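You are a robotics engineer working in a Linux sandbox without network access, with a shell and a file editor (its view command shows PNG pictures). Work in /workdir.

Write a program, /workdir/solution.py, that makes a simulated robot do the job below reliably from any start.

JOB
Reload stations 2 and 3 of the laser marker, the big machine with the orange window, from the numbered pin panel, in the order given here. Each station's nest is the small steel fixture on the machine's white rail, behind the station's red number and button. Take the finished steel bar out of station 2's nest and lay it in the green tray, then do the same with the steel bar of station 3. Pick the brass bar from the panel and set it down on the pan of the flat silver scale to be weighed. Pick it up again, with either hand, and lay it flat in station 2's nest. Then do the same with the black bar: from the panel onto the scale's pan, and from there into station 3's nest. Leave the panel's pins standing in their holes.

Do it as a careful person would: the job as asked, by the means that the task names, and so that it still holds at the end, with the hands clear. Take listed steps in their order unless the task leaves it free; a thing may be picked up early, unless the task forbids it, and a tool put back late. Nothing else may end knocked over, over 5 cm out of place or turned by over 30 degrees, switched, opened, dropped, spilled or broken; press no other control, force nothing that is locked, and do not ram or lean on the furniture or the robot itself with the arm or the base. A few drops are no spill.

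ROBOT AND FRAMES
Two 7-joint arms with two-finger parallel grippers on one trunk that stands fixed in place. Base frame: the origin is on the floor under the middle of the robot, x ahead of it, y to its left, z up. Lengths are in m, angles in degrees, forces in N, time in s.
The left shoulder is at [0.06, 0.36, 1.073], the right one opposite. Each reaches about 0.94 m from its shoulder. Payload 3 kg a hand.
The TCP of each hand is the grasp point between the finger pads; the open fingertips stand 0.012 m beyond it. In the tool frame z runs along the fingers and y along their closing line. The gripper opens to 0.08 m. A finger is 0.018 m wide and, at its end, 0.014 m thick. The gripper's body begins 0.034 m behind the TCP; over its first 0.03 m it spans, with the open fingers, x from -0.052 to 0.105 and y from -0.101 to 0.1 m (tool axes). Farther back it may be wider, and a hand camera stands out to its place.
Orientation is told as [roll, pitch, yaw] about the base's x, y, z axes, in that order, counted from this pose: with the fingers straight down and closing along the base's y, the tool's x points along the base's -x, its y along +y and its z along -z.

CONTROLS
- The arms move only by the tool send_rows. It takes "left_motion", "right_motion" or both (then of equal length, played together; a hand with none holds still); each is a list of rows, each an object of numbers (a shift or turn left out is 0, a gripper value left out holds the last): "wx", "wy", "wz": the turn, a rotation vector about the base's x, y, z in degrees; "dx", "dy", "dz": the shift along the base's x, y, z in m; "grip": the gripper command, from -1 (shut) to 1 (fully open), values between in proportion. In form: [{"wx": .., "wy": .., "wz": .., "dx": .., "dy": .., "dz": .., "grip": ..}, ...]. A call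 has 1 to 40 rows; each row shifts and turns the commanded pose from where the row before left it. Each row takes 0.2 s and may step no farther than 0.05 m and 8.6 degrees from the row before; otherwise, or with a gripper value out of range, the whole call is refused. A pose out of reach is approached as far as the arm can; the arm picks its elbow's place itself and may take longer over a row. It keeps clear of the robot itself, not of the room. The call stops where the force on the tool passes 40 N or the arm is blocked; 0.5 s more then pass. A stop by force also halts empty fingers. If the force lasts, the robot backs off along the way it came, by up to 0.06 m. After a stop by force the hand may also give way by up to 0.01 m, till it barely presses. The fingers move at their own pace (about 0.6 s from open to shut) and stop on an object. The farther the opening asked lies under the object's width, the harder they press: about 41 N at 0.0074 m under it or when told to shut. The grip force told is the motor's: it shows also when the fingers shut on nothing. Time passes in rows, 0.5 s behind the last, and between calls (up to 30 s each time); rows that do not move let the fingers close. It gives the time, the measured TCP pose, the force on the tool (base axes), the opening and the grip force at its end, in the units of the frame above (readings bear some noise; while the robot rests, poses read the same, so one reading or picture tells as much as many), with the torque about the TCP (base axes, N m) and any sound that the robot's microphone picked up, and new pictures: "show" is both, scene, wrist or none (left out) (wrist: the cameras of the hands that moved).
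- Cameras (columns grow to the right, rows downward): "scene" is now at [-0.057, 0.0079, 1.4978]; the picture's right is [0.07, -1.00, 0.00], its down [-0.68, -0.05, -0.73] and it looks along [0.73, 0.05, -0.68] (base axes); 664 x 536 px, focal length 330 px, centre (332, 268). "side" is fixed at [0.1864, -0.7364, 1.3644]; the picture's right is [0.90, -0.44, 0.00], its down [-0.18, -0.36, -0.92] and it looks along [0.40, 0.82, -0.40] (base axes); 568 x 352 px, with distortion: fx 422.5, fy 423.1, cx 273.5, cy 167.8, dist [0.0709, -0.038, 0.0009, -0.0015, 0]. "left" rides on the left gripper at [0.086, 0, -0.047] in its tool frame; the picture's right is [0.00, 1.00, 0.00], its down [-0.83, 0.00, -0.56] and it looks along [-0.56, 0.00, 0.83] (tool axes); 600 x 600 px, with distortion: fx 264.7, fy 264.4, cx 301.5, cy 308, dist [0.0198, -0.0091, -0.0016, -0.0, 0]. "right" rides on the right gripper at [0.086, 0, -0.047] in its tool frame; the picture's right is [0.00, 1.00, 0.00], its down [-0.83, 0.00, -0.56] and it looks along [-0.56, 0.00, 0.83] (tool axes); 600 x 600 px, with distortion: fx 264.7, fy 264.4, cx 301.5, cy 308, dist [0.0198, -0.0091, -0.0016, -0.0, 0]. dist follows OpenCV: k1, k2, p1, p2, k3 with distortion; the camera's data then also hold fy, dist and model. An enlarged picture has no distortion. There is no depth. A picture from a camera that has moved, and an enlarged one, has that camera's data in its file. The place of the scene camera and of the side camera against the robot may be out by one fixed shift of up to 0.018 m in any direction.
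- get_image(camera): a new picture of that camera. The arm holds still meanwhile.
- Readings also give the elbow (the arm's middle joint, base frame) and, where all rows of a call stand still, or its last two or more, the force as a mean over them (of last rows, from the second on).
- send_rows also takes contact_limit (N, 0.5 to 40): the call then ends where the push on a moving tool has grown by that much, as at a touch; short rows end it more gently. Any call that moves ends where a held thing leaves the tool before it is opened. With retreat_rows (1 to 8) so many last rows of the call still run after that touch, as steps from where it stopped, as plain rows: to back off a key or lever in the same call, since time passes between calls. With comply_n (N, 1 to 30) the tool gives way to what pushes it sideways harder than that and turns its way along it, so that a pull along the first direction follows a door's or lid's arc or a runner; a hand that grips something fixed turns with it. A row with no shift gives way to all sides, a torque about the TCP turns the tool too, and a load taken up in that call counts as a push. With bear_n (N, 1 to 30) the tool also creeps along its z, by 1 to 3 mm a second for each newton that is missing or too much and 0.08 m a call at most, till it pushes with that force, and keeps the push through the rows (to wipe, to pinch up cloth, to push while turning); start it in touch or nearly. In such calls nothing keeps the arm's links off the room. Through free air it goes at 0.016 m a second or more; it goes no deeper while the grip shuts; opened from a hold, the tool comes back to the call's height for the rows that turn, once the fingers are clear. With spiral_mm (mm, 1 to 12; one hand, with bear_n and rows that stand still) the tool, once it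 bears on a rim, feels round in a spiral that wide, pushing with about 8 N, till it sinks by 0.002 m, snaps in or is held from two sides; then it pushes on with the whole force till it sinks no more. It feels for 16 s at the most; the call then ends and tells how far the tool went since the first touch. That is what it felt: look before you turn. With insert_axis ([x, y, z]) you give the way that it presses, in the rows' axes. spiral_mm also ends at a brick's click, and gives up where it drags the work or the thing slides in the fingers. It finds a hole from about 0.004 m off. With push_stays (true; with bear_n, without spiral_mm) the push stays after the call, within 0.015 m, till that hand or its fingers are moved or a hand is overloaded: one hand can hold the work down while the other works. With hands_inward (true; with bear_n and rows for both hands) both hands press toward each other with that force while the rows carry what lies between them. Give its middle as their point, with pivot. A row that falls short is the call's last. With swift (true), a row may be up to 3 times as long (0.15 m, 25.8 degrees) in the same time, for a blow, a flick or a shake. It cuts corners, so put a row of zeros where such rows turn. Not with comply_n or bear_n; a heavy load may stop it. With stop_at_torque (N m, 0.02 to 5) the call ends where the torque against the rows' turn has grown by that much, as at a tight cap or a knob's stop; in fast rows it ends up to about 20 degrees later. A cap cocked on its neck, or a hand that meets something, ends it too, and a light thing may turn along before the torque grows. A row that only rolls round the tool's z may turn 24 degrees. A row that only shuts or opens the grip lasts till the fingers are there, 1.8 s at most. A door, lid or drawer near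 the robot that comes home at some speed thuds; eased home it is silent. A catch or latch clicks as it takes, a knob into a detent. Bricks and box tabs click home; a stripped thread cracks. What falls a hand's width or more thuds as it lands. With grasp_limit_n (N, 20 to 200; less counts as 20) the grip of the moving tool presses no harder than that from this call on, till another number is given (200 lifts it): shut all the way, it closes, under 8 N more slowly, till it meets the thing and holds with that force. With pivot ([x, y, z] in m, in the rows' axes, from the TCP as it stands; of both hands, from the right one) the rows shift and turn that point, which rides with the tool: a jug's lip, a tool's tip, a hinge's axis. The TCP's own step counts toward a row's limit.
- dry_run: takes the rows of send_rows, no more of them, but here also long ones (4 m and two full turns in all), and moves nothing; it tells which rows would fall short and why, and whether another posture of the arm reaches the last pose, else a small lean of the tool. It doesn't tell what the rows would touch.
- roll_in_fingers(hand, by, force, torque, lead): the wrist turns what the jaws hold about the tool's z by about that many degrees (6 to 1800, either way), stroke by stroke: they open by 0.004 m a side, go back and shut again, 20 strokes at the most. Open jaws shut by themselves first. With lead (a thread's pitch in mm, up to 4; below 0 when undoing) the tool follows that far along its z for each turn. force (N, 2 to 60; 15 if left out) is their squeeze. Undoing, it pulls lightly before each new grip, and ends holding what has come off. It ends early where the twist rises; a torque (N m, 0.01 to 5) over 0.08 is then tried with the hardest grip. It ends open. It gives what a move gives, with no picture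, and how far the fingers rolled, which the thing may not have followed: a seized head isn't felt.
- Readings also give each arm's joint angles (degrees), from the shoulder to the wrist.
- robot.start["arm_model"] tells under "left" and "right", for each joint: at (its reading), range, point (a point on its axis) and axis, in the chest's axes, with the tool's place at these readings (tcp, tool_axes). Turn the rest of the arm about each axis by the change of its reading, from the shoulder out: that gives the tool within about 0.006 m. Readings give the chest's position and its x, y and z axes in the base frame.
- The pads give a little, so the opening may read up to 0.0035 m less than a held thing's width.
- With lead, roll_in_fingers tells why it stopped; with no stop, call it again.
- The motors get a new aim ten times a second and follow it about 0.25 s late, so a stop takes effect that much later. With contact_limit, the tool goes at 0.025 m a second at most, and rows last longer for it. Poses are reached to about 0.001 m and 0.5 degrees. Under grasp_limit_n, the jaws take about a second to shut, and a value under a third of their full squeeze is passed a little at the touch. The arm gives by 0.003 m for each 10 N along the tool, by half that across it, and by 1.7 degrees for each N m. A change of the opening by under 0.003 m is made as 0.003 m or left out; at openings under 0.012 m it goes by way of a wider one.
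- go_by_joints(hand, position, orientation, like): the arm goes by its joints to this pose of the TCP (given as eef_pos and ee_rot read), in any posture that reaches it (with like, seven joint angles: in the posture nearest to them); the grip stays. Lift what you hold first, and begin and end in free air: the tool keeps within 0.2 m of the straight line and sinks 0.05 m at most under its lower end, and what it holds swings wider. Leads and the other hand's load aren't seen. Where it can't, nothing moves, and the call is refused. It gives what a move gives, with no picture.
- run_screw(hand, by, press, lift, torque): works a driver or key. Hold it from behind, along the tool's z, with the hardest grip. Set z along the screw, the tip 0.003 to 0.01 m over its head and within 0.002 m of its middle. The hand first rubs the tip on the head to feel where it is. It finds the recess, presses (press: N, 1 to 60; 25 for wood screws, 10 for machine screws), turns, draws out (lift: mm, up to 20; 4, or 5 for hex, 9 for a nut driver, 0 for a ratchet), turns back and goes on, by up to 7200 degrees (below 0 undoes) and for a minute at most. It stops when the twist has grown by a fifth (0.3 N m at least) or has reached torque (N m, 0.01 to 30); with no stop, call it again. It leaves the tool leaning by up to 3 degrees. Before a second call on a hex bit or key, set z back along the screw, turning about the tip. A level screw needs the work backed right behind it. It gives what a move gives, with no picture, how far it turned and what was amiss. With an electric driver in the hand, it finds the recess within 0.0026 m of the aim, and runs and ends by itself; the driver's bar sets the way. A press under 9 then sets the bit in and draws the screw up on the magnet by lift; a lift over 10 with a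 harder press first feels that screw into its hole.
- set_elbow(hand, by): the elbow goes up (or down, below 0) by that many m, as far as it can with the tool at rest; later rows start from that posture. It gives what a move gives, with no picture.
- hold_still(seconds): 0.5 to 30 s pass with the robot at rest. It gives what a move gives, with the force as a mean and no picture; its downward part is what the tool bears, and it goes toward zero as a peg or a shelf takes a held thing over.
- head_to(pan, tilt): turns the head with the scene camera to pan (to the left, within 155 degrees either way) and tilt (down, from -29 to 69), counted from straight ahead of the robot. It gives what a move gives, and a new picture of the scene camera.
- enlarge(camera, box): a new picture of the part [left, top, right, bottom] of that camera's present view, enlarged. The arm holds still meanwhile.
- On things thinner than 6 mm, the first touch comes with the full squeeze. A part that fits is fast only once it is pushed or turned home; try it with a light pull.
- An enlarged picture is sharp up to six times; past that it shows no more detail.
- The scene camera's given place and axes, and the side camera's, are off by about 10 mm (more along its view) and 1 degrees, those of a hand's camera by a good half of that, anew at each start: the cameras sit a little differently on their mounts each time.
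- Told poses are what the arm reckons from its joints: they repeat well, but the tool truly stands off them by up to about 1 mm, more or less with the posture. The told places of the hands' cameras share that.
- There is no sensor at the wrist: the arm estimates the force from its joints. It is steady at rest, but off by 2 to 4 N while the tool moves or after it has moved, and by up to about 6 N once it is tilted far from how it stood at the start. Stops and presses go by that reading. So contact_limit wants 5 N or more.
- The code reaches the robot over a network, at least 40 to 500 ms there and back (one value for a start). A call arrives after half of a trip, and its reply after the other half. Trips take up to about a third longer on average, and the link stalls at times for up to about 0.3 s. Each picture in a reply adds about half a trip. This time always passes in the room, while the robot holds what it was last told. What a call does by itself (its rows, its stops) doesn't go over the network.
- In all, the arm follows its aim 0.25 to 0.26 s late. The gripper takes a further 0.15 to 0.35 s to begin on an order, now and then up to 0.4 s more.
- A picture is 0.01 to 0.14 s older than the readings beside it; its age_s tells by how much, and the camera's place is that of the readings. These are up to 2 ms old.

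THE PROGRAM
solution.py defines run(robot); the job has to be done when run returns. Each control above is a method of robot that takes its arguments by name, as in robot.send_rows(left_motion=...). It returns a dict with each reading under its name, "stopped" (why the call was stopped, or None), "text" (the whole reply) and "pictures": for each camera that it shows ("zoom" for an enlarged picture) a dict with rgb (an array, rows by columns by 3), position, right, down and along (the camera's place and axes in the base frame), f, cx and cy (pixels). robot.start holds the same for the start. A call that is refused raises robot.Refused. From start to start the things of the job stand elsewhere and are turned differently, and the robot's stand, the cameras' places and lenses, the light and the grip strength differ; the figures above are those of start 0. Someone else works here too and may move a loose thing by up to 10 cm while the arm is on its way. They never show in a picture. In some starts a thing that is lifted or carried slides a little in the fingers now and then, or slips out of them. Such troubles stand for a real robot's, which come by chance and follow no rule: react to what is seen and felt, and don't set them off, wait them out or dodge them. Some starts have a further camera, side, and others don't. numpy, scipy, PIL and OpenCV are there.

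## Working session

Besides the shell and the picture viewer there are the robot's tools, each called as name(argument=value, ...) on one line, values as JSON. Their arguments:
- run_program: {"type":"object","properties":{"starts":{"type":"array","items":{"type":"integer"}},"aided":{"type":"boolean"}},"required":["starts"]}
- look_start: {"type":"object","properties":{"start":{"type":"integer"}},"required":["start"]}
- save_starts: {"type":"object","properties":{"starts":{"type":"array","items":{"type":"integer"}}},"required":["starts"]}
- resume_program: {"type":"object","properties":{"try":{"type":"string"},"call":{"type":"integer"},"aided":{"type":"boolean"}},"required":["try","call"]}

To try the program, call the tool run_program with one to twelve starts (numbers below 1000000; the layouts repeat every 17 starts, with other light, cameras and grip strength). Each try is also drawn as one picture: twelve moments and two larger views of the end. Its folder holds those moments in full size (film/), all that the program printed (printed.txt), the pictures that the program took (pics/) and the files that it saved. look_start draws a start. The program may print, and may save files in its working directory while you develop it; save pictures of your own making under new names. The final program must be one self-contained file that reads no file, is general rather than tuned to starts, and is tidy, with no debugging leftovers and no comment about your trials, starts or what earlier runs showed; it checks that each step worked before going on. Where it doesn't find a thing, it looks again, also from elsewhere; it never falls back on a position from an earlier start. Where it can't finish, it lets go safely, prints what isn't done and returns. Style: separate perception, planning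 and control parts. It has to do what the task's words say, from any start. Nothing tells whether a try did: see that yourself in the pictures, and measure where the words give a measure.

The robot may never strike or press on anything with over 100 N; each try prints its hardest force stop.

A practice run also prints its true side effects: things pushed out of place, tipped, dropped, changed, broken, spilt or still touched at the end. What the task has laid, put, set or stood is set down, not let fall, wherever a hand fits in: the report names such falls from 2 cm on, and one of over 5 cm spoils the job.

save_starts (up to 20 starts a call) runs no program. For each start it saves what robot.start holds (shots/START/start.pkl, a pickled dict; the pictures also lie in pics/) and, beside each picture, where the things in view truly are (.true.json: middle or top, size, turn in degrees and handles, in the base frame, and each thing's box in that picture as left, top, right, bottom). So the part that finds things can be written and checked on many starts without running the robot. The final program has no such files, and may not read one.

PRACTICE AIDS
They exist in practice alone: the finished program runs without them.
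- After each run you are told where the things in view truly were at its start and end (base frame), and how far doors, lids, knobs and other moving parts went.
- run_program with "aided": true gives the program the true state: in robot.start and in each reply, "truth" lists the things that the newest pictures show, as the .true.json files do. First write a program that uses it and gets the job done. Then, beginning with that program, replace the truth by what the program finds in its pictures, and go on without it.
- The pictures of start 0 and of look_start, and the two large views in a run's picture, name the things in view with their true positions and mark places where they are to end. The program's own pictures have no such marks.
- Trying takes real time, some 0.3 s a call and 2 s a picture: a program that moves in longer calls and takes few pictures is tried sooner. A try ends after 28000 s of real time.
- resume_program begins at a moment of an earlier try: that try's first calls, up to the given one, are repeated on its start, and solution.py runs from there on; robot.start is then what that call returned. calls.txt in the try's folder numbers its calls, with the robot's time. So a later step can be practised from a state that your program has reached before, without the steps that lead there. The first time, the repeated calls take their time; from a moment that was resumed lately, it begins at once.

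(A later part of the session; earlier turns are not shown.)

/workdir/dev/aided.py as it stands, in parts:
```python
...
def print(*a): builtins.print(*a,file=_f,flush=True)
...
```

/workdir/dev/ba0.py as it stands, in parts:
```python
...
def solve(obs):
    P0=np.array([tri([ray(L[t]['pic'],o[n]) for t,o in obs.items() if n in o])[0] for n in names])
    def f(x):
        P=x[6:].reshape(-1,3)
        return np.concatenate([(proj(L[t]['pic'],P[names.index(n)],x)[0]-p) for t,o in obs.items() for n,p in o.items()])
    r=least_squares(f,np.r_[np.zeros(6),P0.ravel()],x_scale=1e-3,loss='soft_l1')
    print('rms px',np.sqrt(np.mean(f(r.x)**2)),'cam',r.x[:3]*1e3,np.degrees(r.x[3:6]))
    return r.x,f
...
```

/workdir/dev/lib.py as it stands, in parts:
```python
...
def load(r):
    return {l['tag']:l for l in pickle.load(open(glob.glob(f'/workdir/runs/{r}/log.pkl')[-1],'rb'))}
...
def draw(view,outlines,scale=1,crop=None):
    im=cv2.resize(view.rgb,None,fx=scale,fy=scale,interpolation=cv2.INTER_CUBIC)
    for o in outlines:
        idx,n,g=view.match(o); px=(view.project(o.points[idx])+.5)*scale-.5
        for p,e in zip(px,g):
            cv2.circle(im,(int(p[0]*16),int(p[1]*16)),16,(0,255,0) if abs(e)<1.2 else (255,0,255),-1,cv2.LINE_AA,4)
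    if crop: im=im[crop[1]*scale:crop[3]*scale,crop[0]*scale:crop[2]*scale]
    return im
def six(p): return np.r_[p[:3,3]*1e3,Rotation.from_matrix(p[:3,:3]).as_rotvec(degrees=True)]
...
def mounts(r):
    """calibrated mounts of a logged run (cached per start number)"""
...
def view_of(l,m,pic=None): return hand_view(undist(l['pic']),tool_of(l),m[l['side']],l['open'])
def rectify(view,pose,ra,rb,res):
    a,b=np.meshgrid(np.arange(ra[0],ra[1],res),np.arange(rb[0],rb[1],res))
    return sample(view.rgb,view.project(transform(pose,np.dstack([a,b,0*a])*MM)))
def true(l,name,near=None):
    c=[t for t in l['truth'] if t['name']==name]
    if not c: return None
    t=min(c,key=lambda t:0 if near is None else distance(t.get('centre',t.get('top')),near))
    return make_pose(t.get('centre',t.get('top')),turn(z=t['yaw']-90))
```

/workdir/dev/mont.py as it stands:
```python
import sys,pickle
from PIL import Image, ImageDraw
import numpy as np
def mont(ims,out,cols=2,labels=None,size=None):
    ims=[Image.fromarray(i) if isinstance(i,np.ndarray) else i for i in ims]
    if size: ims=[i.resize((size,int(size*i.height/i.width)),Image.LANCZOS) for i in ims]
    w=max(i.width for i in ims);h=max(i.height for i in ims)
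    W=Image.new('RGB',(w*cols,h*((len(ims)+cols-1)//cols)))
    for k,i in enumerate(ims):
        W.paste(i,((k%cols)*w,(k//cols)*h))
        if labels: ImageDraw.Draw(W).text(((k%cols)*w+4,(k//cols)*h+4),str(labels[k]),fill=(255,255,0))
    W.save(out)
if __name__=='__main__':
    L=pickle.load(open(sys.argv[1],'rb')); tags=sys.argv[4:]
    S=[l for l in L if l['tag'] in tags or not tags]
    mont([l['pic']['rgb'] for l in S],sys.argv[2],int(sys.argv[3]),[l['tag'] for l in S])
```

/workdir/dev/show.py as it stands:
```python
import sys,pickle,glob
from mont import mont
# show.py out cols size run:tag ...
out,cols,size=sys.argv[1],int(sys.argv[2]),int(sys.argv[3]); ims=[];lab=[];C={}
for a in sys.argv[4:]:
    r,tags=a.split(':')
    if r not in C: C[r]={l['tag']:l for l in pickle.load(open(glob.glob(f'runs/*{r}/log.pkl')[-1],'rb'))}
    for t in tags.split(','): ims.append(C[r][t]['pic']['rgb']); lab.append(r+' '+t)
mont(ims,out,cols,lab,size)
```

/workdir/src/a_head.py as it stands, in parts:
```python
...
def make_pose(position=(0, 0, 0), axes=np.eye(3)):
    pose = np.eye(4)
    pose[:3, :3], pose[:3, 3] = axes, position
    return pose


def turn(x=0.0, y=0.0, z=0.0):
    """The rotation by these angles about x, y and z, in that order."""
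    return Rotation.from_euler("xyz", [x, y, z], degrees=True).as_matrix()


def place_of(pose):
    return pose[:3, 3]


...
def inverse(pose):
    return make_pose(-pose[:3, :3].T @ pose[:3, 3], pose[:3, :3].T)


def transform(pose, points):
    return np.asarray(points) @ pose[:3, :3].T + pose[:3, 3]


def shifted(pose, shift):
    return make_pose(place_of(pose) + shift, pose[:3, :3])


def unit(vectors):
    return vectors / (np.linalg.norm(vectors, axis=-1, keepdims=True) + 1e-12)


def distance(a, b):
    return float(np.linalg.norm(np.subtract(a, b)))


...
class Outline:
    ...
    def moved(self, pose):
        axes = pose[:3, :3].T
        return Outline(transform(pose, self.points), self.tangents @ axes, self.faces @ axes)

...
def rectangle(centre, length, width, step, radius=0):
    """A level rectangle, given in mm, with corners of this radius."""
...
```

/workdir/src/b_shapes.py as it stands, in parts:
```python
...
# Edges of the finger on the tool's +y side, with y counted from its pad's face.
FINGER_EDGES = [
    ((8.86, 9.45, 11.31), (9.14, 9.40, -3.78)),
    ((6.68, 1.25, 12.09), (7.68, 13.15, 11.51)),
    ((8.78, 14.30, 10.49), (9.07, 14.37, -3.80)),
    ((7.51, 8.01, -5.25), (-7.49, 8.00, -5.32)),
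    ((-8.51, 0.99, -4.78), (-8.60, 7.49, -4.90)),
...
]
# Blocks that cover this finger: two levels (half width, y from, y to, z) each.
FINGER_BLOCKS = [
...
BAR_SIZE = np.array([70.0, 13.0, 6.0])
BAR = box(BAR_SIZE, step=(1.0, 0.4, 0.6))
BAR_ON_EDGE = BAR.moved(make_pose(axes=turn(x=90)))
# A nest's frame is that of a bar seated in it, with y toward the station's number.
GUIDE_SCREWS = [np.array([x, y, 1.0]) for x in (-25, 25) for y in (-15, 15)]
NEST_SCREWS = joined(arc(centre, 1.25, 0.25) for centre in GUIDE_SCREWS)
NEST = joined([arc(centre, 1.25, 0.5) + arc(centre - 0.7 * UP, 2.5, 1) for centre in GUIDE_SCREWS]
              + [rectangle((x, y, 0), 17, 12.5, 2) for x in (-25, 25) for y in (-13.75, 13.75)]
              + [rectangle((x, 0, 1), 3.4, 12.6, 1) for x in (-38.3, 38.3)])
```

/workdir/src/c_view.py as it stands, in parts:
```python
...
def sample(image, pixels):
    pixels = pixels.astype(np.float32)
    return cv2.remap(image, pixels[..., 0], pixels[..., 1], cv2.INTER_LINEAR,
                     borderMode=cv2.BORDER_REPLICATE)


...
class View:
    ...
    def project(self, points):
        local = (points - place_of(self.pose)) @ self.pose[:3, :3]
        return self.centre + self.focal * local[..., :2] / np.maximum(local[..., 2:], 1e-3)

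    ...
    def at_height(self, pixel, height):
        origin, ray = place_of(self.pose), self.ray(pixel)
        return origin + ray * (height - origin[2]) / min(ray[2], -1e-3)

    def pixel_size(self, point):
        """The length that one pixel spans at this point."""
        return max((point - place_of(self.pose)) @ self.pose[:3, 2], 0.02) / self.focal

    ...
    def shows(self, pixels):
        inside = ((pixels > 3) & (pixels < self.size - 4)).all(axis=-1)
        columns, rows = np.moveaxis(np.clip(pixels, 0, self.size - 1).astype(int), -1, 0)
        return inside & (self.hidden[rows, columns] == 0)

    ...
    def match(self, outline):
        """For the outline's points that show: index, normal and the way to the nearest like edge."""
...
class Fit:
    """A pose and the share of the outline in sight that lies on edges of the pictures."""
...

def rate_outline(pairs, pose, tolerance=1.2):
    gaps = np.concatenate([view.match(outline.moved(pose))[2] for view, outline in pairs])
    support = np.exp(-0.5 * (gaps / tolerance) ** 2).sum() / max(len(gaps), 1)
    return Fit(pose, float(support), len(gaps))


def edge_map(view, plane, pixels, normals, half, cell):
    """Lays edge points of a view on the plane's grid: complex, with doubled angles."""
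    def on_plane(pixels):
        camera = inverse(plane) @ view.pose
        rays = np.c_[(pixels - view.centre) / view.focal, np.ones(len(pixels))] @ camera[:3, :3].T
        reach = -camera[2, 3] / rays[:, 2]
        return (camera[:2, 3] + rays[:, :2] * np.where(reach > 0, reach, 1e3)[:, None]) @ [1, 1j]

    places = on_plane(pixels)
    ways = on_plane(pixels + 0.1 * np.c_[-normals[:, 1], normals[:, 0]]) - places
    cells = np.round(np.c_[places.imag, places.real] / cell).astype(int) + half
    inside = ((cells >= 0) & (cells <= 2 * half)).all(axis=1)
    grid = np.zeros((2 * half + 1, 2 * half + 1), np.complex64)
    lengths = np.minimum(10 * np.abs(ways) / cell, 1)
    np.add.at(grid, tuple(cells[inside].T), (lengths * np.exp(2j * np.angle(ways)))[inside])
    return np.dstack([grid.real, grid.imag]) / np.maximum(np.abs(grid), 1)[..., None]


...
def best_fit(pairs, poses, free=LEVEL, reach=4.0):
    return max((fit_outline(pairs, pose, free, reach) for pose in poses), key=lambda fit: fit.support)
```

```bash
cd /workdir; cat > dev/t1.py <<'E'
from lib import *
ims=[];lab=[]
for r in sorted(glob.glob('runs/007_*')):
    L=load(r[5:]); m=mounts(r)
    for t in ('braL_pick0_farz','braL_pick0_hover'):
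        if t not in L: continue
        l=L[t]; T=true(l,'brass bar'); v=view_of(l,m)
        f=best_fit([(v,BAR)],[T@make_pose([x*MM,0,z*MM]) for x in (-1,0,1) for z in (0,1,2)],LEVEL,4); e=six(inverse(T)@f.pose)
        print(r,t,e,round(f.support,2))
        if abs(e[0])>2 and len(ims)<4:
            c=v.project(place_of(T)).astype(int); h=int(.036/v.pixel_size(place_of(T)))
            ims.append(draw(v,[BAR.moved(f.pose)],4,(c[0]-h//2,max(0,c[1]-int(h*1.25)),c[0]+h//2,c[1]+int(h*.8))))
mont(ims,'/tmp/a.png',4,size=400)
E
time python3 dev/t1.py
```

```text
runs/007_start1 braL_pick0_farz [ 5.14 -0.34 -5.79  0.    0.    0.31] 0.85
runs/007_start1 braL_pick0_hover [ 0.42 -0.39 -0.16  0.    0.   -0.19] 0.75
runs/007_start10 braL_pick0_farz [ 4.74  0.89 -7.06  0.    0.    0.21] 0.82
runs/007_start10 braL_pick0_hover [ 0.43  0.29 -0.49  0.    0.    0.48] 0.78
runs/007_start13 braL_pick0_farz [ 3.55  0.24 -5.15  0.    0.    0.03] 0.81
runs/007_start13 braL_pick0_hover [ 0.48  0.43 -0.57  0.    0.   -0.28] 0.76
runs/007_start16 braL_pick0_farz [-0.24  0.73 -0.72  0.    0.   -0.1 ] 0.78
runs/007_start16 braL_pick0_hover [ 0.13  0.65 -1.15  0.    0.   -0.17] 0.77
runs/007_start2 braL_pick0_farz [ 4.25 -0.13 -4.82  0.    0.    0.19] 0.8
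runs/007_start2 braL_pick0_hover [-0.81 -0.69 -1.15  0.    0.   -0.23] 0.64
runs/007_start4 braL_pick0_farz [ 1.45  0.58 -0.44  0.    0.    0.21] 0.82
runs/007_start4 braL_pick0_hover [ 0.71  0.19 -0.23  0.    0.    0.36] 0.77
runs/007_start5 braL_pick0_farz [ 1.08  0.42 -1.81  0.    0.    0.03] 0.79
runs/007_start5 braL_pick0_hover [-0.68  0.4   0.33  0.    0.    0.07] 0.78
runs/007_start7 braL_pick0_farz [ 1.33 -0.14 -0.97  0.    0.    0.19] 0.78
runs/007_start7 braL_pick0_hover [ 0.47  0.06 -0.22  0.    0.    0.12] 0.78
runs/007_start8 braL_pick0_farz [ 1.24  0.07 -0.39  0.    0.    0.04] 0.78
runs/007_start8 braL_pick0_hover [ 0.63 -0.05  0.06  0.    0.    0.07] 0.75
real	0m4.738s
user	0m4.574s
sys	0m0.347s
```

View /tmp/a.png

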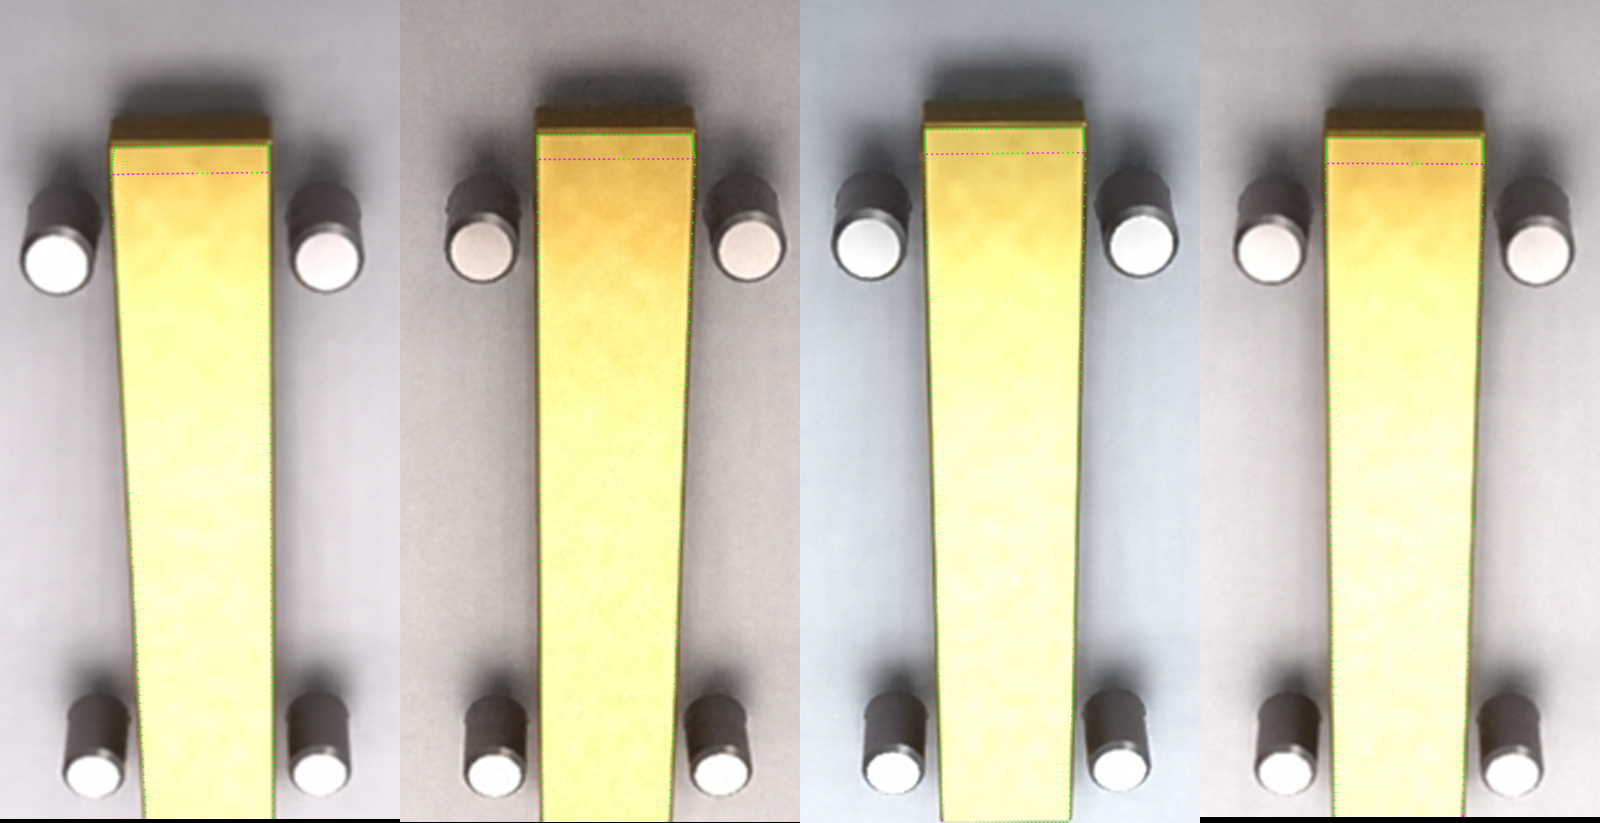

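```bash
cd /workdir; python3 - <<'E'
s=open('src/c_view.py').read()
a=s.index('def rate_outline'); b=s.index('def edge_map')
s=s[:a]+'''def rate_outline(pairs, pose):
    misses = np.concatenate([view.match(outline.moved(pose))[2]
                             / max(1.2, 0.25 * MM / view.pixel_size(place_of(pose)))
                             for view, outline in pairs])
    return Fit(pose, float(np.exp(-0.5 * misses ** 4).sum() / max(len(misses), 1)), len(misses))


'''+s[b:]
open('src/c_view.py','w').write(s)
s=open('src/b_shapes.py').read()
s=s.replace("BAR = box(BAR_SIZE, step=(1.0, 0.4, 0.6))","BAR = box(BAR_SIZE - 0.3, step=(1.2, 0.4, 0.8))  # its edges are slightly rounded")
s=s.replace("np.array([x, y, 1.0])","np.array([x, y, 1.8])").replace("rectangle((x, y, 0), 17","rectangle((x, y, 0.8), 17").replace("rectangle((x, 0, 1), 3.4","rectangle((x, 0, 2), 3.4")
open('src/b_shapes.py','w').write(s)
E
python3 dev/t3.py
```

```text
[-0.15 -0.52  0.37 -0.22] [0.05 0.09 0.04 0.1 ]
s2_pick0_farz 12 [ 0.23 -0.03  0.51] [-0.04 -0.02  0.41] [0.4  0.7  0.78]
s2_pick0_hover 12 [-0.5   0.12  0.27] [0.06 0.14 0.18] [0.27 0.61 0.53]
s3_pick0_farz 11 [ 0.13 -0.14 -0.02] [-0.11 -0.14 -0.12] [0.42 0.42 0.46]
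s3_pick0_hover 11 [-0.29 -0.16  0.22] [ 0.07 -0.15  0.17] [0.33 0.34 0.4 ]
braL_pick0_farz 11 [ 2.17  0.21 -2.09] [ 1.92  0.21 -2.08] [1.57 0.52 2.5 ]
braL_pick0_hover 11 [-0.72 -0.03  0.42] [-0.18 -0.04  0.37] [0.41 0.42 0.65]
blaL_pick0_farz 11 [-0.54  0.12  1.29] [-0.82  0.12  1.38] [1.2  0.41 2.01]
blaL_pick0_hover 11 [-0.74 -0.07  0.36] [-0.63 -0.07  0.6 ] [0.57 0.33 0.38]
multi 10 [ 0.25  0.58 -0.88] [-0.02  0.8  -0.76] [0.4  0.38 0.42]
```

```bash
cd /workdir; cat > dev/t1.py <<'E'
from lib import *
import re
G=make_pose([-.1,0,0],turn(y=.35)); s=open('src/b_shapes.py').read()
a=s.index('FINGER_EDGES = ['); b=s.index('# Blocks that')
s=s[:a]+'FINGER_EDGES = [\n'+''.join('    ((%.2f, %.2f, %.2f), (%.2f, %.2f, %.2f)),\n'%tuple(transform(G,e).ravel()) for e in FINGER_EDGES)+']\n'+s[b:]
open('src/b_shapes.py','w').write(s)
G[:3,3]*=MM
for f in glob.glob('dev/mount_*'):
    m=pickle.load(open(f,'rb')); pickle.dump({k:G@v for k,v in m.items()},open(f,'wb'))
E
python3 dev/t1.py; python3 dev/show.py /tmp/a.png 4 450 009_start11:right_scan0,right_scan1,right_scan2,left_scan0,right_disc2_0,right_disc3_1,left_panel,left_scale 009_start14:right_scale,left_scale,right_tray,scenez
```

```text
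(no output)
```

View /tmp/a.png

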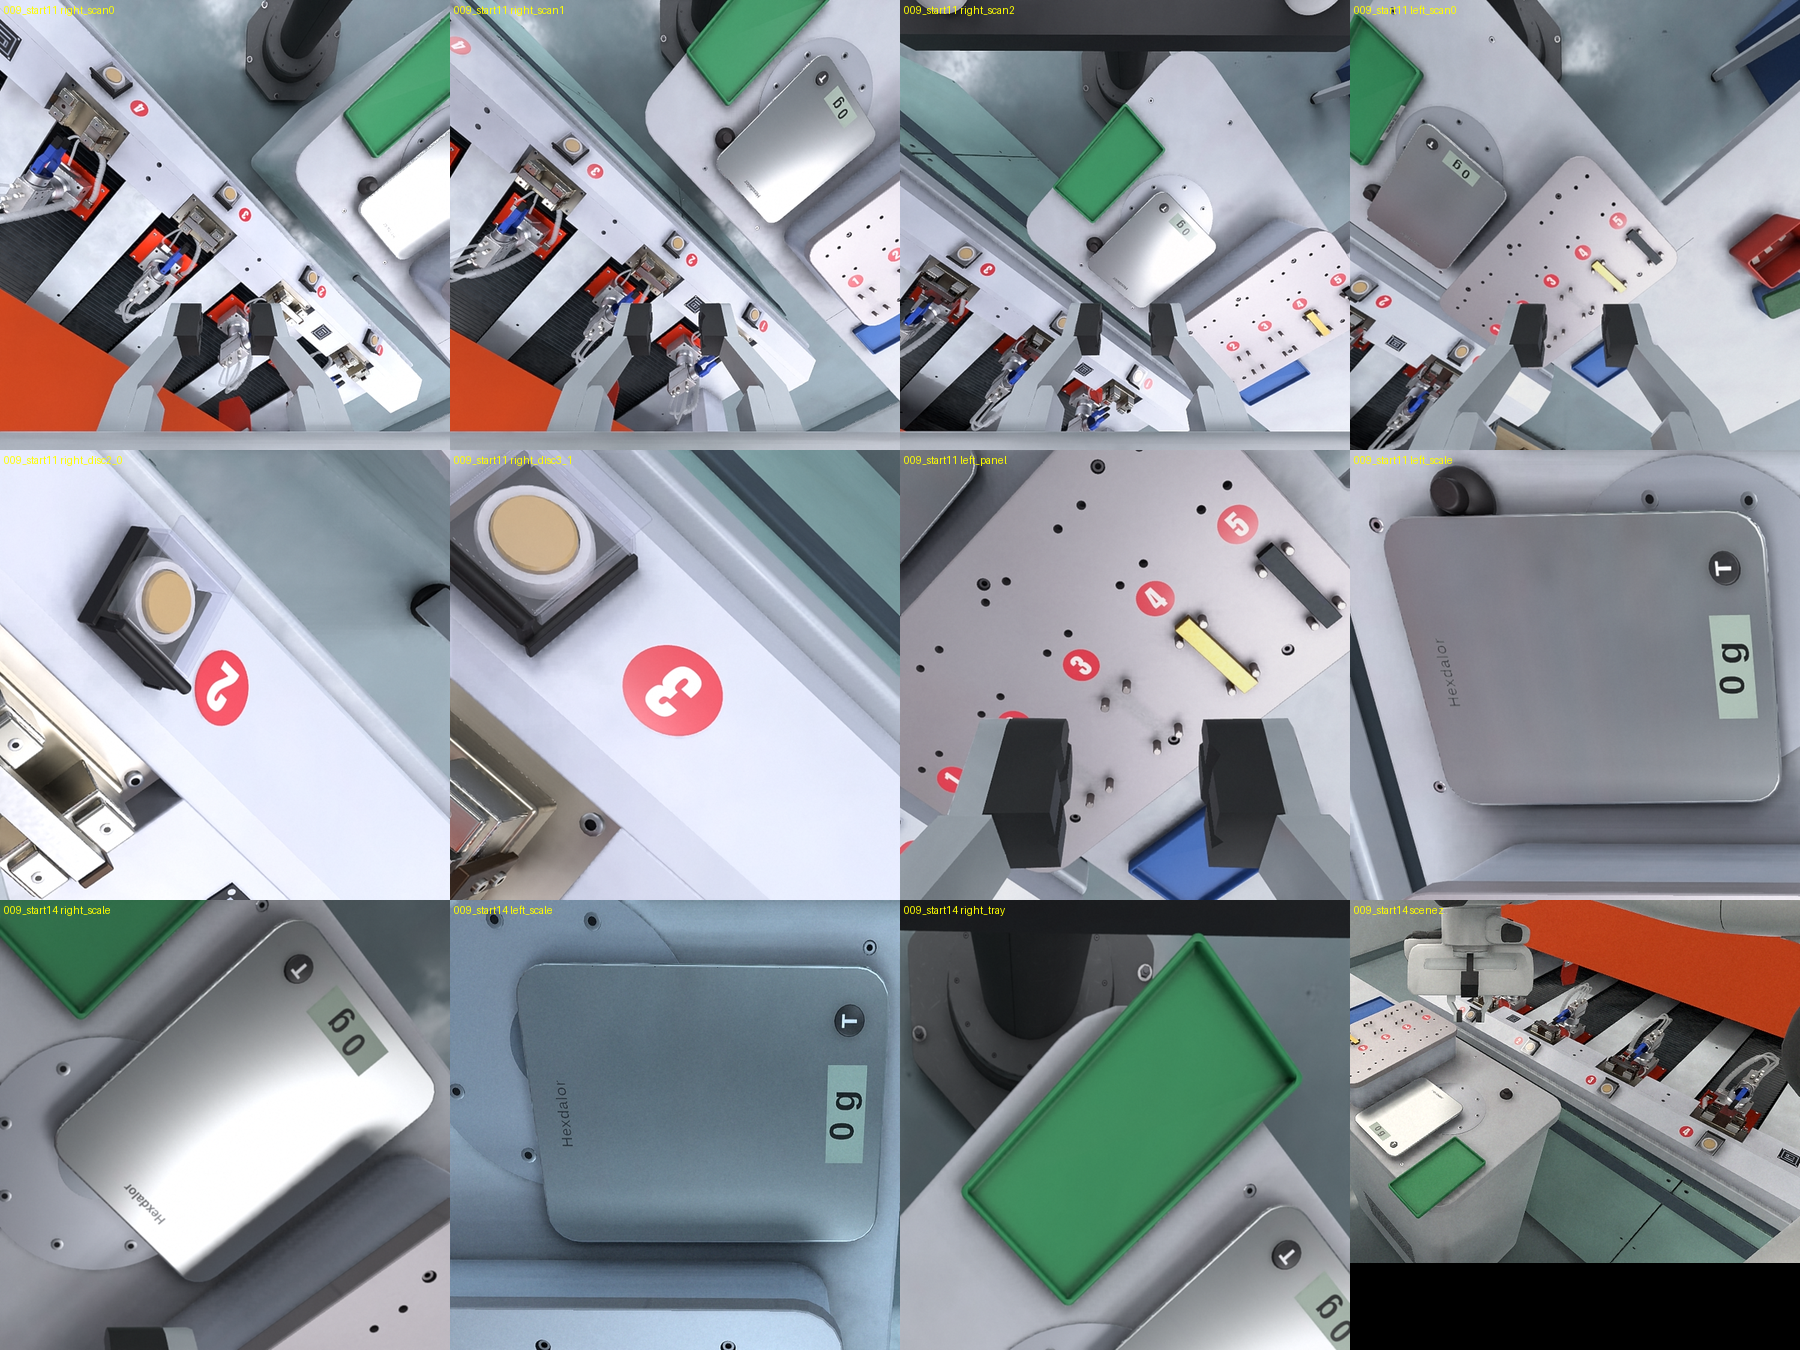

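```bash
cd /workdir; cat > dev/t1.py <<'E'
from lib import *
ims=[]
def grid(im,n):
    im=im.copy(); im[::n,::4]=(255,0,0); im[::4,::n]=(255,0,0); return im
for r,t in (('009_start14','left_scale'),('009_start11','right_scale')):
    L=load(r); m=mounts(r); l=L[t]; T=true(l,'parts scale pan'); T=make_pose(place_of(T),turn(z=45)); print(true(l,'parts scale pan')[:3,3],[t for t in l['truth'] if 'scale' in t['name'] or 'tray' in t['name']])
    ims.append(grid(rectify(view_of(l,m),T,(-100,100),(-100,140),1/3),60))
l=L['right_tray']; T=true(l,'done tray'); ims.append(grid(rectify(view_of(l,m),shifted(T,.012*UP),(-100,100),(-120,120),1/3),60))
mont(ims,'/tmp/a.png',3)
l=L['left_panel']; T=shifted(true(l,'brass bar'),-.003*UP); 
Image.fromarray(grid(rectify(view_of(l,m),T@make_pose(axes=turn(z=-90)),(-140,280),(-200,80),1/3),60)[::-1]).save('/tmp/b.png')
E
python3 dev/t1.py
```

```text
[0.53 0.13 0.89] [{'name': 'done tray', 'top': [0.351, 0.059, 0.879], 'size': [0.182, 0.092], 'yaw': 135.0}, {'name': 'parts scale pan', 'top': [0.53, 0.127, 0.894], 'size': [0.146, 0.14], 'yaw': -135.0}, {'name': 'parts scale', 'centre': [0.518, 0.14, 0.885], 'size': [0.17, 0.22, 0.018], 'yaw': -135.0, 'tilt': 1, 'foot_top_z': [0.875, 0.896]}, {'name': 'parts scale tare button', 'centre': [0.418, 0.162, 0.894], 'handles': [[0.418, 0.162, 0.896]], 'moves': 'slides', 'axis': [0.01, -0.01, -1.0], 'now': -0.0, 'shut_open': [0.0, 0.002]}]
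[0.6  0.04 0.89] [{'name': 'done tray', 'top': [0.419, -0.033, 0.879], 'size': [0.182, 0.092], 'yaw': 135.0}, {'name': 'parts scale pan', 'top': [0.6, 0.038, 0.894], 'size': [0.146, 0.14], 'yaw': -134.0}, {'name': 'parts scale tare button', 'centre': [0.487, 0.07, 0.896], 'handles': [[0.487, 0.07, 0.898]], 'moves': 'slides', 'axis': [-0.01, 0.01, -1.0], 'now': -0.0, 'shut_open': [0.0, 0.002]}, {'name': 'marked-parts tray', 'centre': [0.419, -0.033, 0.881], 'size': [0.19, 0.1, 0.012], 'yaw': 135.0, 'tilt': 0, 'foot_top_z': [0.875, 0.887]}, {'name': 'parts scale', 'centre': [0.587, 0.05, 0.885], 'size': [0.17, 0.22, 0.018], 'yaw': -134.0, 'tilt': 1, 'foot_top_z': [0.875, 0.896]}]
```

View /tmp/a.png

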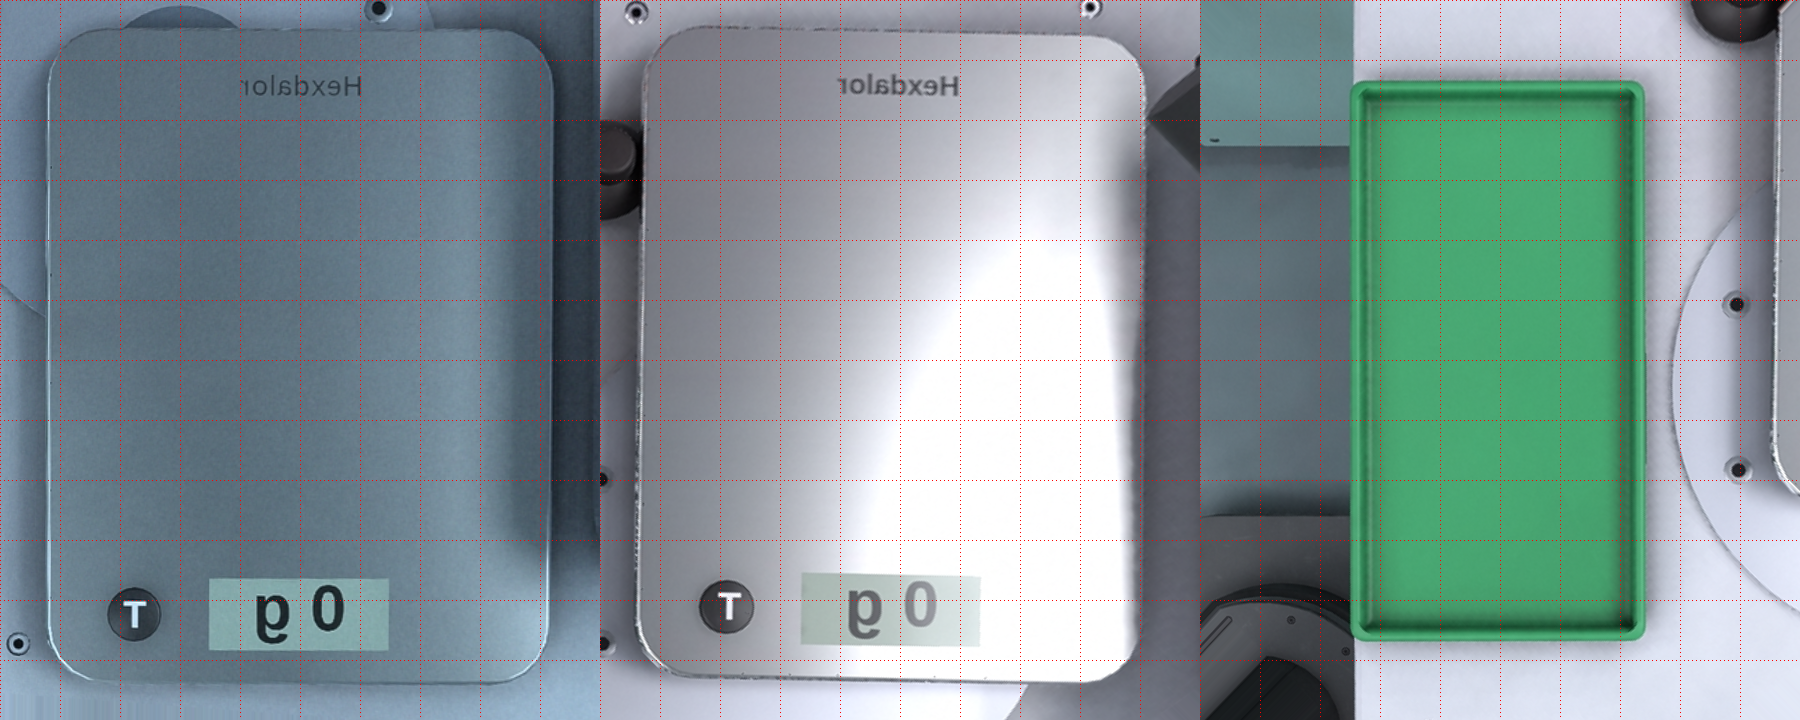

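View /tmp/b.png

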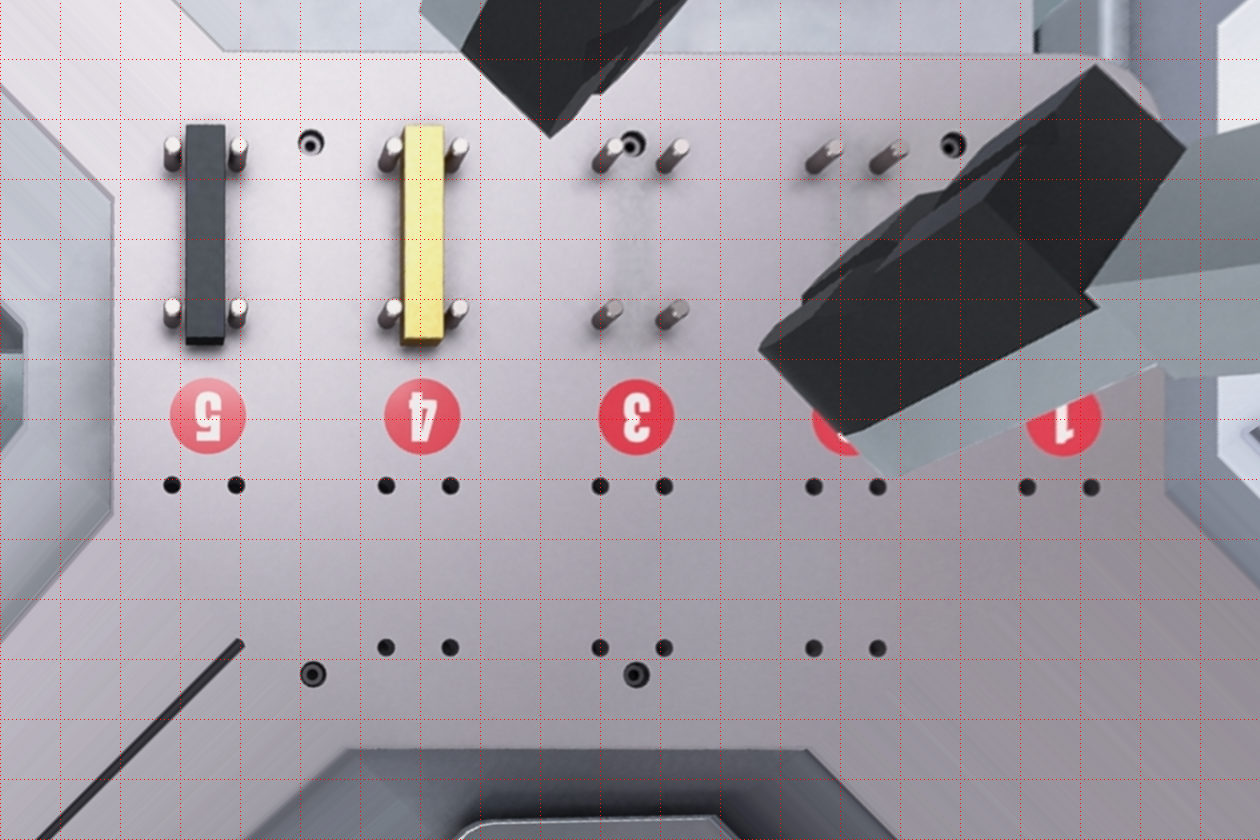

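```bash
cd /workdir; cat >> src/b_shapes.py <<'E'
# The scale's frame lies on the middle of its pan, with y toward the display.
TARE_BUTTON = np.array([-55.5, 104.5, 1.5])
SCALE_TOP = dict(centre=(0, 18.3, 0), length=168, width=218.5)
SCALE = (rectangle(**SCALE_TOP, step=4, radius=18) + rectangle((0, 104.5, 0), 60, 24, 2)
         + arc(TARE_BUTTON, 8.7, 1))

# The tray's frame lies on the middle of its floor, with x across it.
TRAY_FLOOR = dict(centre=(0, 0, 0), length=92, width=182)
TRAY = rectangle((0, 0, 7), 99.5, 189.5, 3, radius=4)

DISC_DIAMETER = 25 * MM
E
cat >> src/d_find.py <<'E'
@dataclass
class Disc:
    """A red number disc."""
    number: int
    place: np.ndarray


def redness(rgb):
    rgb = cv2.GaussianBlur(rgb.astype(np.float32), (0, 0), 0.7)
    return rgb[..., 0] - rgb[..., 1:].mean(axis=2)


def oval_blobs(mask):
    """The contours and ellipses of those blobs of a mask that are nearly ellipses."""
    for contour in cv2.findContours(mask.astype(np.uint8), cv2.RETR_EXTERNAL, cv2.CHAIN_APPROX_NONE)[0]:
        if len(contour) >= 16:
            ellipse = cv2.fitEllipse(contour)
            short, long = sorted(ellipse[1])
            if short > 0.35 * long and 0.8 < cv2.contourArea(contour) / (np.pi / 4 * short * long) < 1.1:
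                yield contour[:, 0].astype(float), ellipse


def find_red_spots(view):
    """Pixels at which a number disc may lie."""
    red, spots = redness(view.rgb), []
    for level in (90, 60, 35, 22):
        mask = cv2.morphologyEx((red > level).astype(np.uint8), cv2.MORPH_CLOSE, np.ones((3, 3)))
        for _, (centre, axes, _) in oval_blobs(mask):
            near_enough = 0.15 < DISC_DIAMETER * view.focal / max(axes) < 0.7
            if near_enough and view.shows(np.array(centre)) and all(distance(centre, s) > 6 for s in spots):
                spots.append(np.array(centre))
    return spots


def read_disc(view, pixel):
    """The number disc at this pixel of an enlarged view, or None."""
    red = redness(view.rgb)
    column, row = np.clip(pixel, 30, view.size - 31).astype(int)
    level = np.percentile(red[row - 30:row + 30, column - 30:column + 30], 80)
    for contour, (centre, axes, _) in oval_blobs(red > 0.5 * (level + max(np.median(red), 0))):
        if level < 20 or distance(centre, pixel) > 0.3 * min(axes):
            continue
        ray = view.ray(np.array(centre))
        across = unit(np.cross(view.pose[:3, 1], ray))
        plane = np.array([across, np.cross(ray, across)])
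        rays = np.array([view.ray(point) for point in contour])
        rim = rays @ plane.T / (rays @ ray)[:, None]
        middle, lengths, angle = cv2.fitEllipse(rim.astype(np.float32) * 1000)
        stretch = turn(z=angle)[:2, :2] * lengths / 2000
        radii = np.linalg.norm(np.linalg.solve(stretch, (rim - np.divide(middle, 1000)).T), axis=0)
        if radii.std() > 0.025:
            continue

        def patch(points):
            flat = points @ stretch.T + np.divide(middle, 1000)
            return -sample(red, view.project(place_of(view.pose) + ray + flat @ plane))

        reach = DISC_DIAMETER / (max(lengths) / 1000 + 1 / view.focal)
        return Disc(patch, place_of(view.pose) + reach * ray)
    return None


E
cat > dev/t4.py <<'E'
from lib import *
g=np.dstack(np.meshgrid(np.linspace(-1,1,64),np.linspace(-1,1,64)))
ims=[];P={}
for r in sorted(glob.glob('runs/009_*')):
    L=load(r[5:]); m=mounts(r)
    print(r,[len(find_red_spots(view_of(L[t],m))) for t in L if 'scan' in t])
    for j,n in ((2,'two'),(3,'three')):
        for k in (0,1):
            l=L[f'right_disc{j}_{k}']; v=view_of(l,m); N=shifted(true(L['start_scene'],f'station {n} nest'),.003*UP)
            d=read_disc(v,v.project(transform(N,[.0404,.0725,-.0345])))
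            if d is None: print('none',j,k); continue
            print(' ',j,k,transform(inverse(N),d.place)*1e3,round(distance(d.place,place_of(v.pose)),3),end=''); P.setdefault(j,[]).append(d.number)
    print()
    v=view_of(L['left_panel'],m); B=shifted(true(L['start_scene'],'brass bar'),-.003*UP)
    for j in range(1,6):
        d=read_disc(v,v.project(transform(B,[-.0595,(j-4)*.0713,0])))
        if d: P.setdefault(j,[]).append(d.number); print('   p',j,transform(inverse(B),d.place)*1e3,end='')
    print()
def norm(a): a=a-a.min(); return (a/a.max()*255).astype(np.uint8)
mont([np.dstack([norm(p(g))]*3) for j in sorted(P) for p in P[j][:8]],'/tmp/a.png',8,size=128)
E
python3 dev/t4.py
```

```text
runs/009_start0 [4, 5, 14, 13, 13]
  2 0 [ 14.95  80.3  -12.99] 0.47  2 1 [ 27.97  84.45 -12.1 ] 0.395  3 0 [ 32.95  79.73 -12.31] 0.354  3 1 [45.93 84.79 -9.56] 0.372
   p 4 [-61.56   2.56   7.09]   p 5 [-62.07  72.59   8.25]
runs/009_start11 [8, 5, 11, 16, 13]
  2 0 [ 15.75  76.81 -10.22] 0.469  2 1 [ 28.62  81.32 -10.96] 0.386  3 0 [ 33.23  76.16 -11.08] 0.353  3 1 [45.22 81.06 -9.18] 0.362
   p 3 [-61.36 -68.79   5.47]   p 4 [-60.97   0.88   4.8 ]   p 5 [-61.44  71.28   6.32]
runs/009_start12 [9, 7, 11, 15, 10]
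  2 0 [ 13.52  76.4  -11.33] 0.498  2 1 [ 24.63  80.03 -11.59] 0.403  3 0 [ 31.16  76.68 -11.64] 0.365  3 1 [ 41.68  80.11 -10.82] 0.356
   p 3 [-63.99 -67.     8.69]   p 4 [-64.42   2.6    9.88]   p 5 [-64.24  71.87   9.94]
runs/009_start13 [9, 8, 10, 10, 8]
  2 0 [15.56 72.53 -9.81] 0.474  2 1 [ 28.46  76.78 -10.6 ] 0.384  3 0 [ 33.69  72.64 -10.57] 0.36  3 1 [45.83 77.22 -8.81] 0.36
   p 2 [ -61.37 -139.13    5.38]   p 3 [-60.74 -69.53   4.14]   p 4 [-60.85   0.98   4.3 ]   p 5 [-61.01  71.46   5.12]
runs/009_start14 [8, 1, 14, 13, 13]
  2 0 [18.3  78.75 -9.8 ] 0.475  2 1 [ 28.87  84.07 -12.15] 0.4  3 0 [ 35.76  78.42 -11.14] 0.361  3 1 [46.26 85.17 -9.24] 0.378
   p 1 [ -62.04 -205.24    6.53]   p 4 [-59.95   0.47   1.7 ]   p 5 [-59.69  71.03   0.69]
runs/009_start3 [10, 6, 11, 13, 10]
  2 0 [ 12.11  75.1  -10.03] 0.5  2 1 [ 26.22  80.2  -11.31] 0.405  3 0 [ 30.66  74.85 -10.62] 0.366  3 1 [ 43.42  80.09 -10.48] 0.355
   p 3 [-63.15 -67.2    7.19]   p 4 [-63.26   2.25   7.67]   p 5 [-63.61  71.85   8.59]
runs/009_start6 [9, 7, 15, 11, 9]
  2 0 [ 16.32  75.9  -12.36] 0.456  2 1 [ 28.93  79.77 -12.24] 0.372  3 0 [ 33.61  75.47 -12.47] 0.338  3 1 [45.88 80.13 -9.79] 0.35
   p 3 [-62.04 -66.55   7.67]   p 4 [-60.91   1.6    4.44]   p 5 [-61.72  72.05   6.08]
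runs/009_start9 [7, 5, 14, 15, 10]
  2 0 [ 16.19  79.54 -10.95] 0.481  2 1 [ 28.62  84.63 -10.55] 0.408  3 0 [ 33.78  79.81 -10.88] 0.369  3 1 [46.46 85.96 -7.65] 0.385
   p 4 [-61.79   2.55   6.77]   p 5 [-62.    72.63   7.36]
```

View /tmp/a.png

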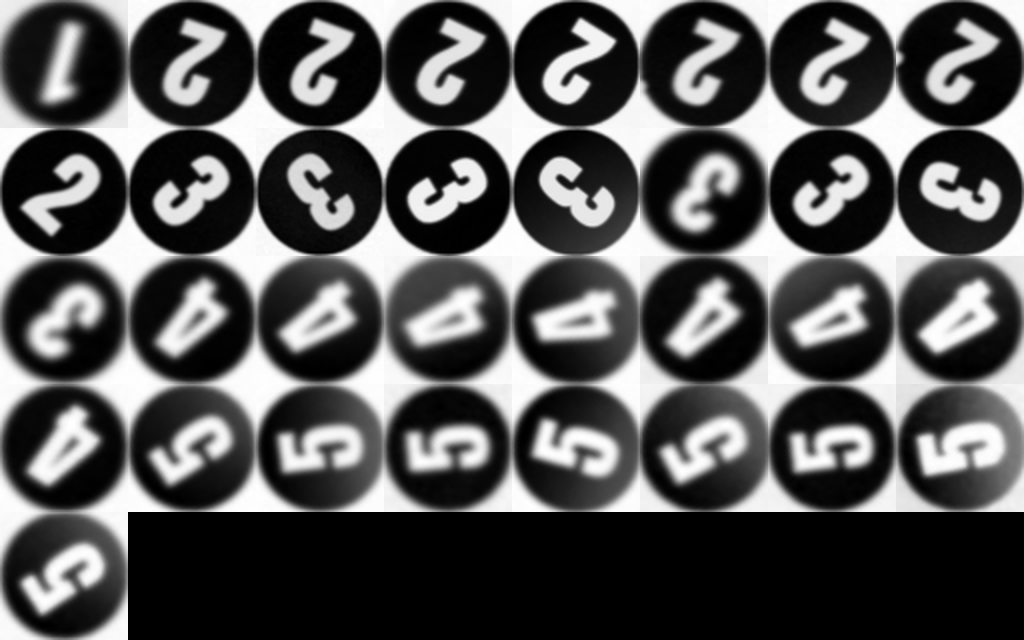

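```bash
cd /workdir; cat > dev/t1.py <<'E'
from lib import *
P={}
for r in sorted(glob.glob('runs/009_*'))+sorted(glob.glob('runs/007_*')):
    L=load(r[5:]); m=mounts(r); B=shifted(true(L['start_scene'],'brass bar'),-.003*UP)
    for t in ('left_panel','left_f0','left_surveyz','left_f80'):
      if t not in L: continue
      v=view_of(L[t],m)
      for j in range(1,6):
        c=transform(B,[-.0595,(j-4)*.0713,0]); px=v.project(c)
        if not v.shows(px): continue
        d=read_disc(v,px)
        if d is None or .025/v.pixel_size(c)<38: continue
        c=v.at_height(v.project(d.place),.962)
        a,b=np.meshgrid((np.arange(40)-19.5)*.0225,(np.arange(64)-31.5)*.0225)
        p=-sample(redness(v.rgb),v.project(c+.0128*(a[...,None]*V+b[...,None]*U)))
        lo,hi=np.percentile(p,(10,90)); P.setdefault(j,[]).append((p-lo)/(hi-lo))
print({j:len(p) for j,p in P.items()})
T=[cv2.resize(np.mean(P[j],0),(10,16),interpolation=cv2.INTER_AREA) for j in range(1,6)]
rows=['  '.join(''.join('#' if x>.5 else '.' for x in t[r]) for t in T) for r in range(16)]
print('\n'.join(rows)); open('/tmp/digits.txt','w').write('\n'.join(rows))
E
python3 dev/t1.py
```

```text
{4: 18, 5: 18, 3: 13, 2: 11, 1: 7}
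..........  ..........  ..........  ..........  ..........
....###...  ...####...  ...####...  ...#####..  ..######..
...####...  ..######..  ..######..  ...#####..  .#######..
..#####...  .########.  .#######..  ...#####..  .#######..
..#####...  .########.  .########.  ..######..  .####.....
....###...  .########.  .....###..  ..######..  .######...
....###...  ..##.####.  ....####..  ..######..  .#######..
....###...  .....###..  ....####..  ..######..  .#######..
....###...  ....####..  ....####..  .#######..  ..#..####.
....###...  ...####...  .....####.  .#######..  .....####.
....###...  ...###....  .###.####.  .########.  .###.####.
....###...  ..####....  .########.  .########.  .###.####.
....###...  .#######..  .#######..  .########.  .########.
....###...  .########.  .#######..  ....####..  .#######..
....###...  .########.  ..#####...  .....###..  ..#####...
..........  ..........  ..........  ..........  ..........
```

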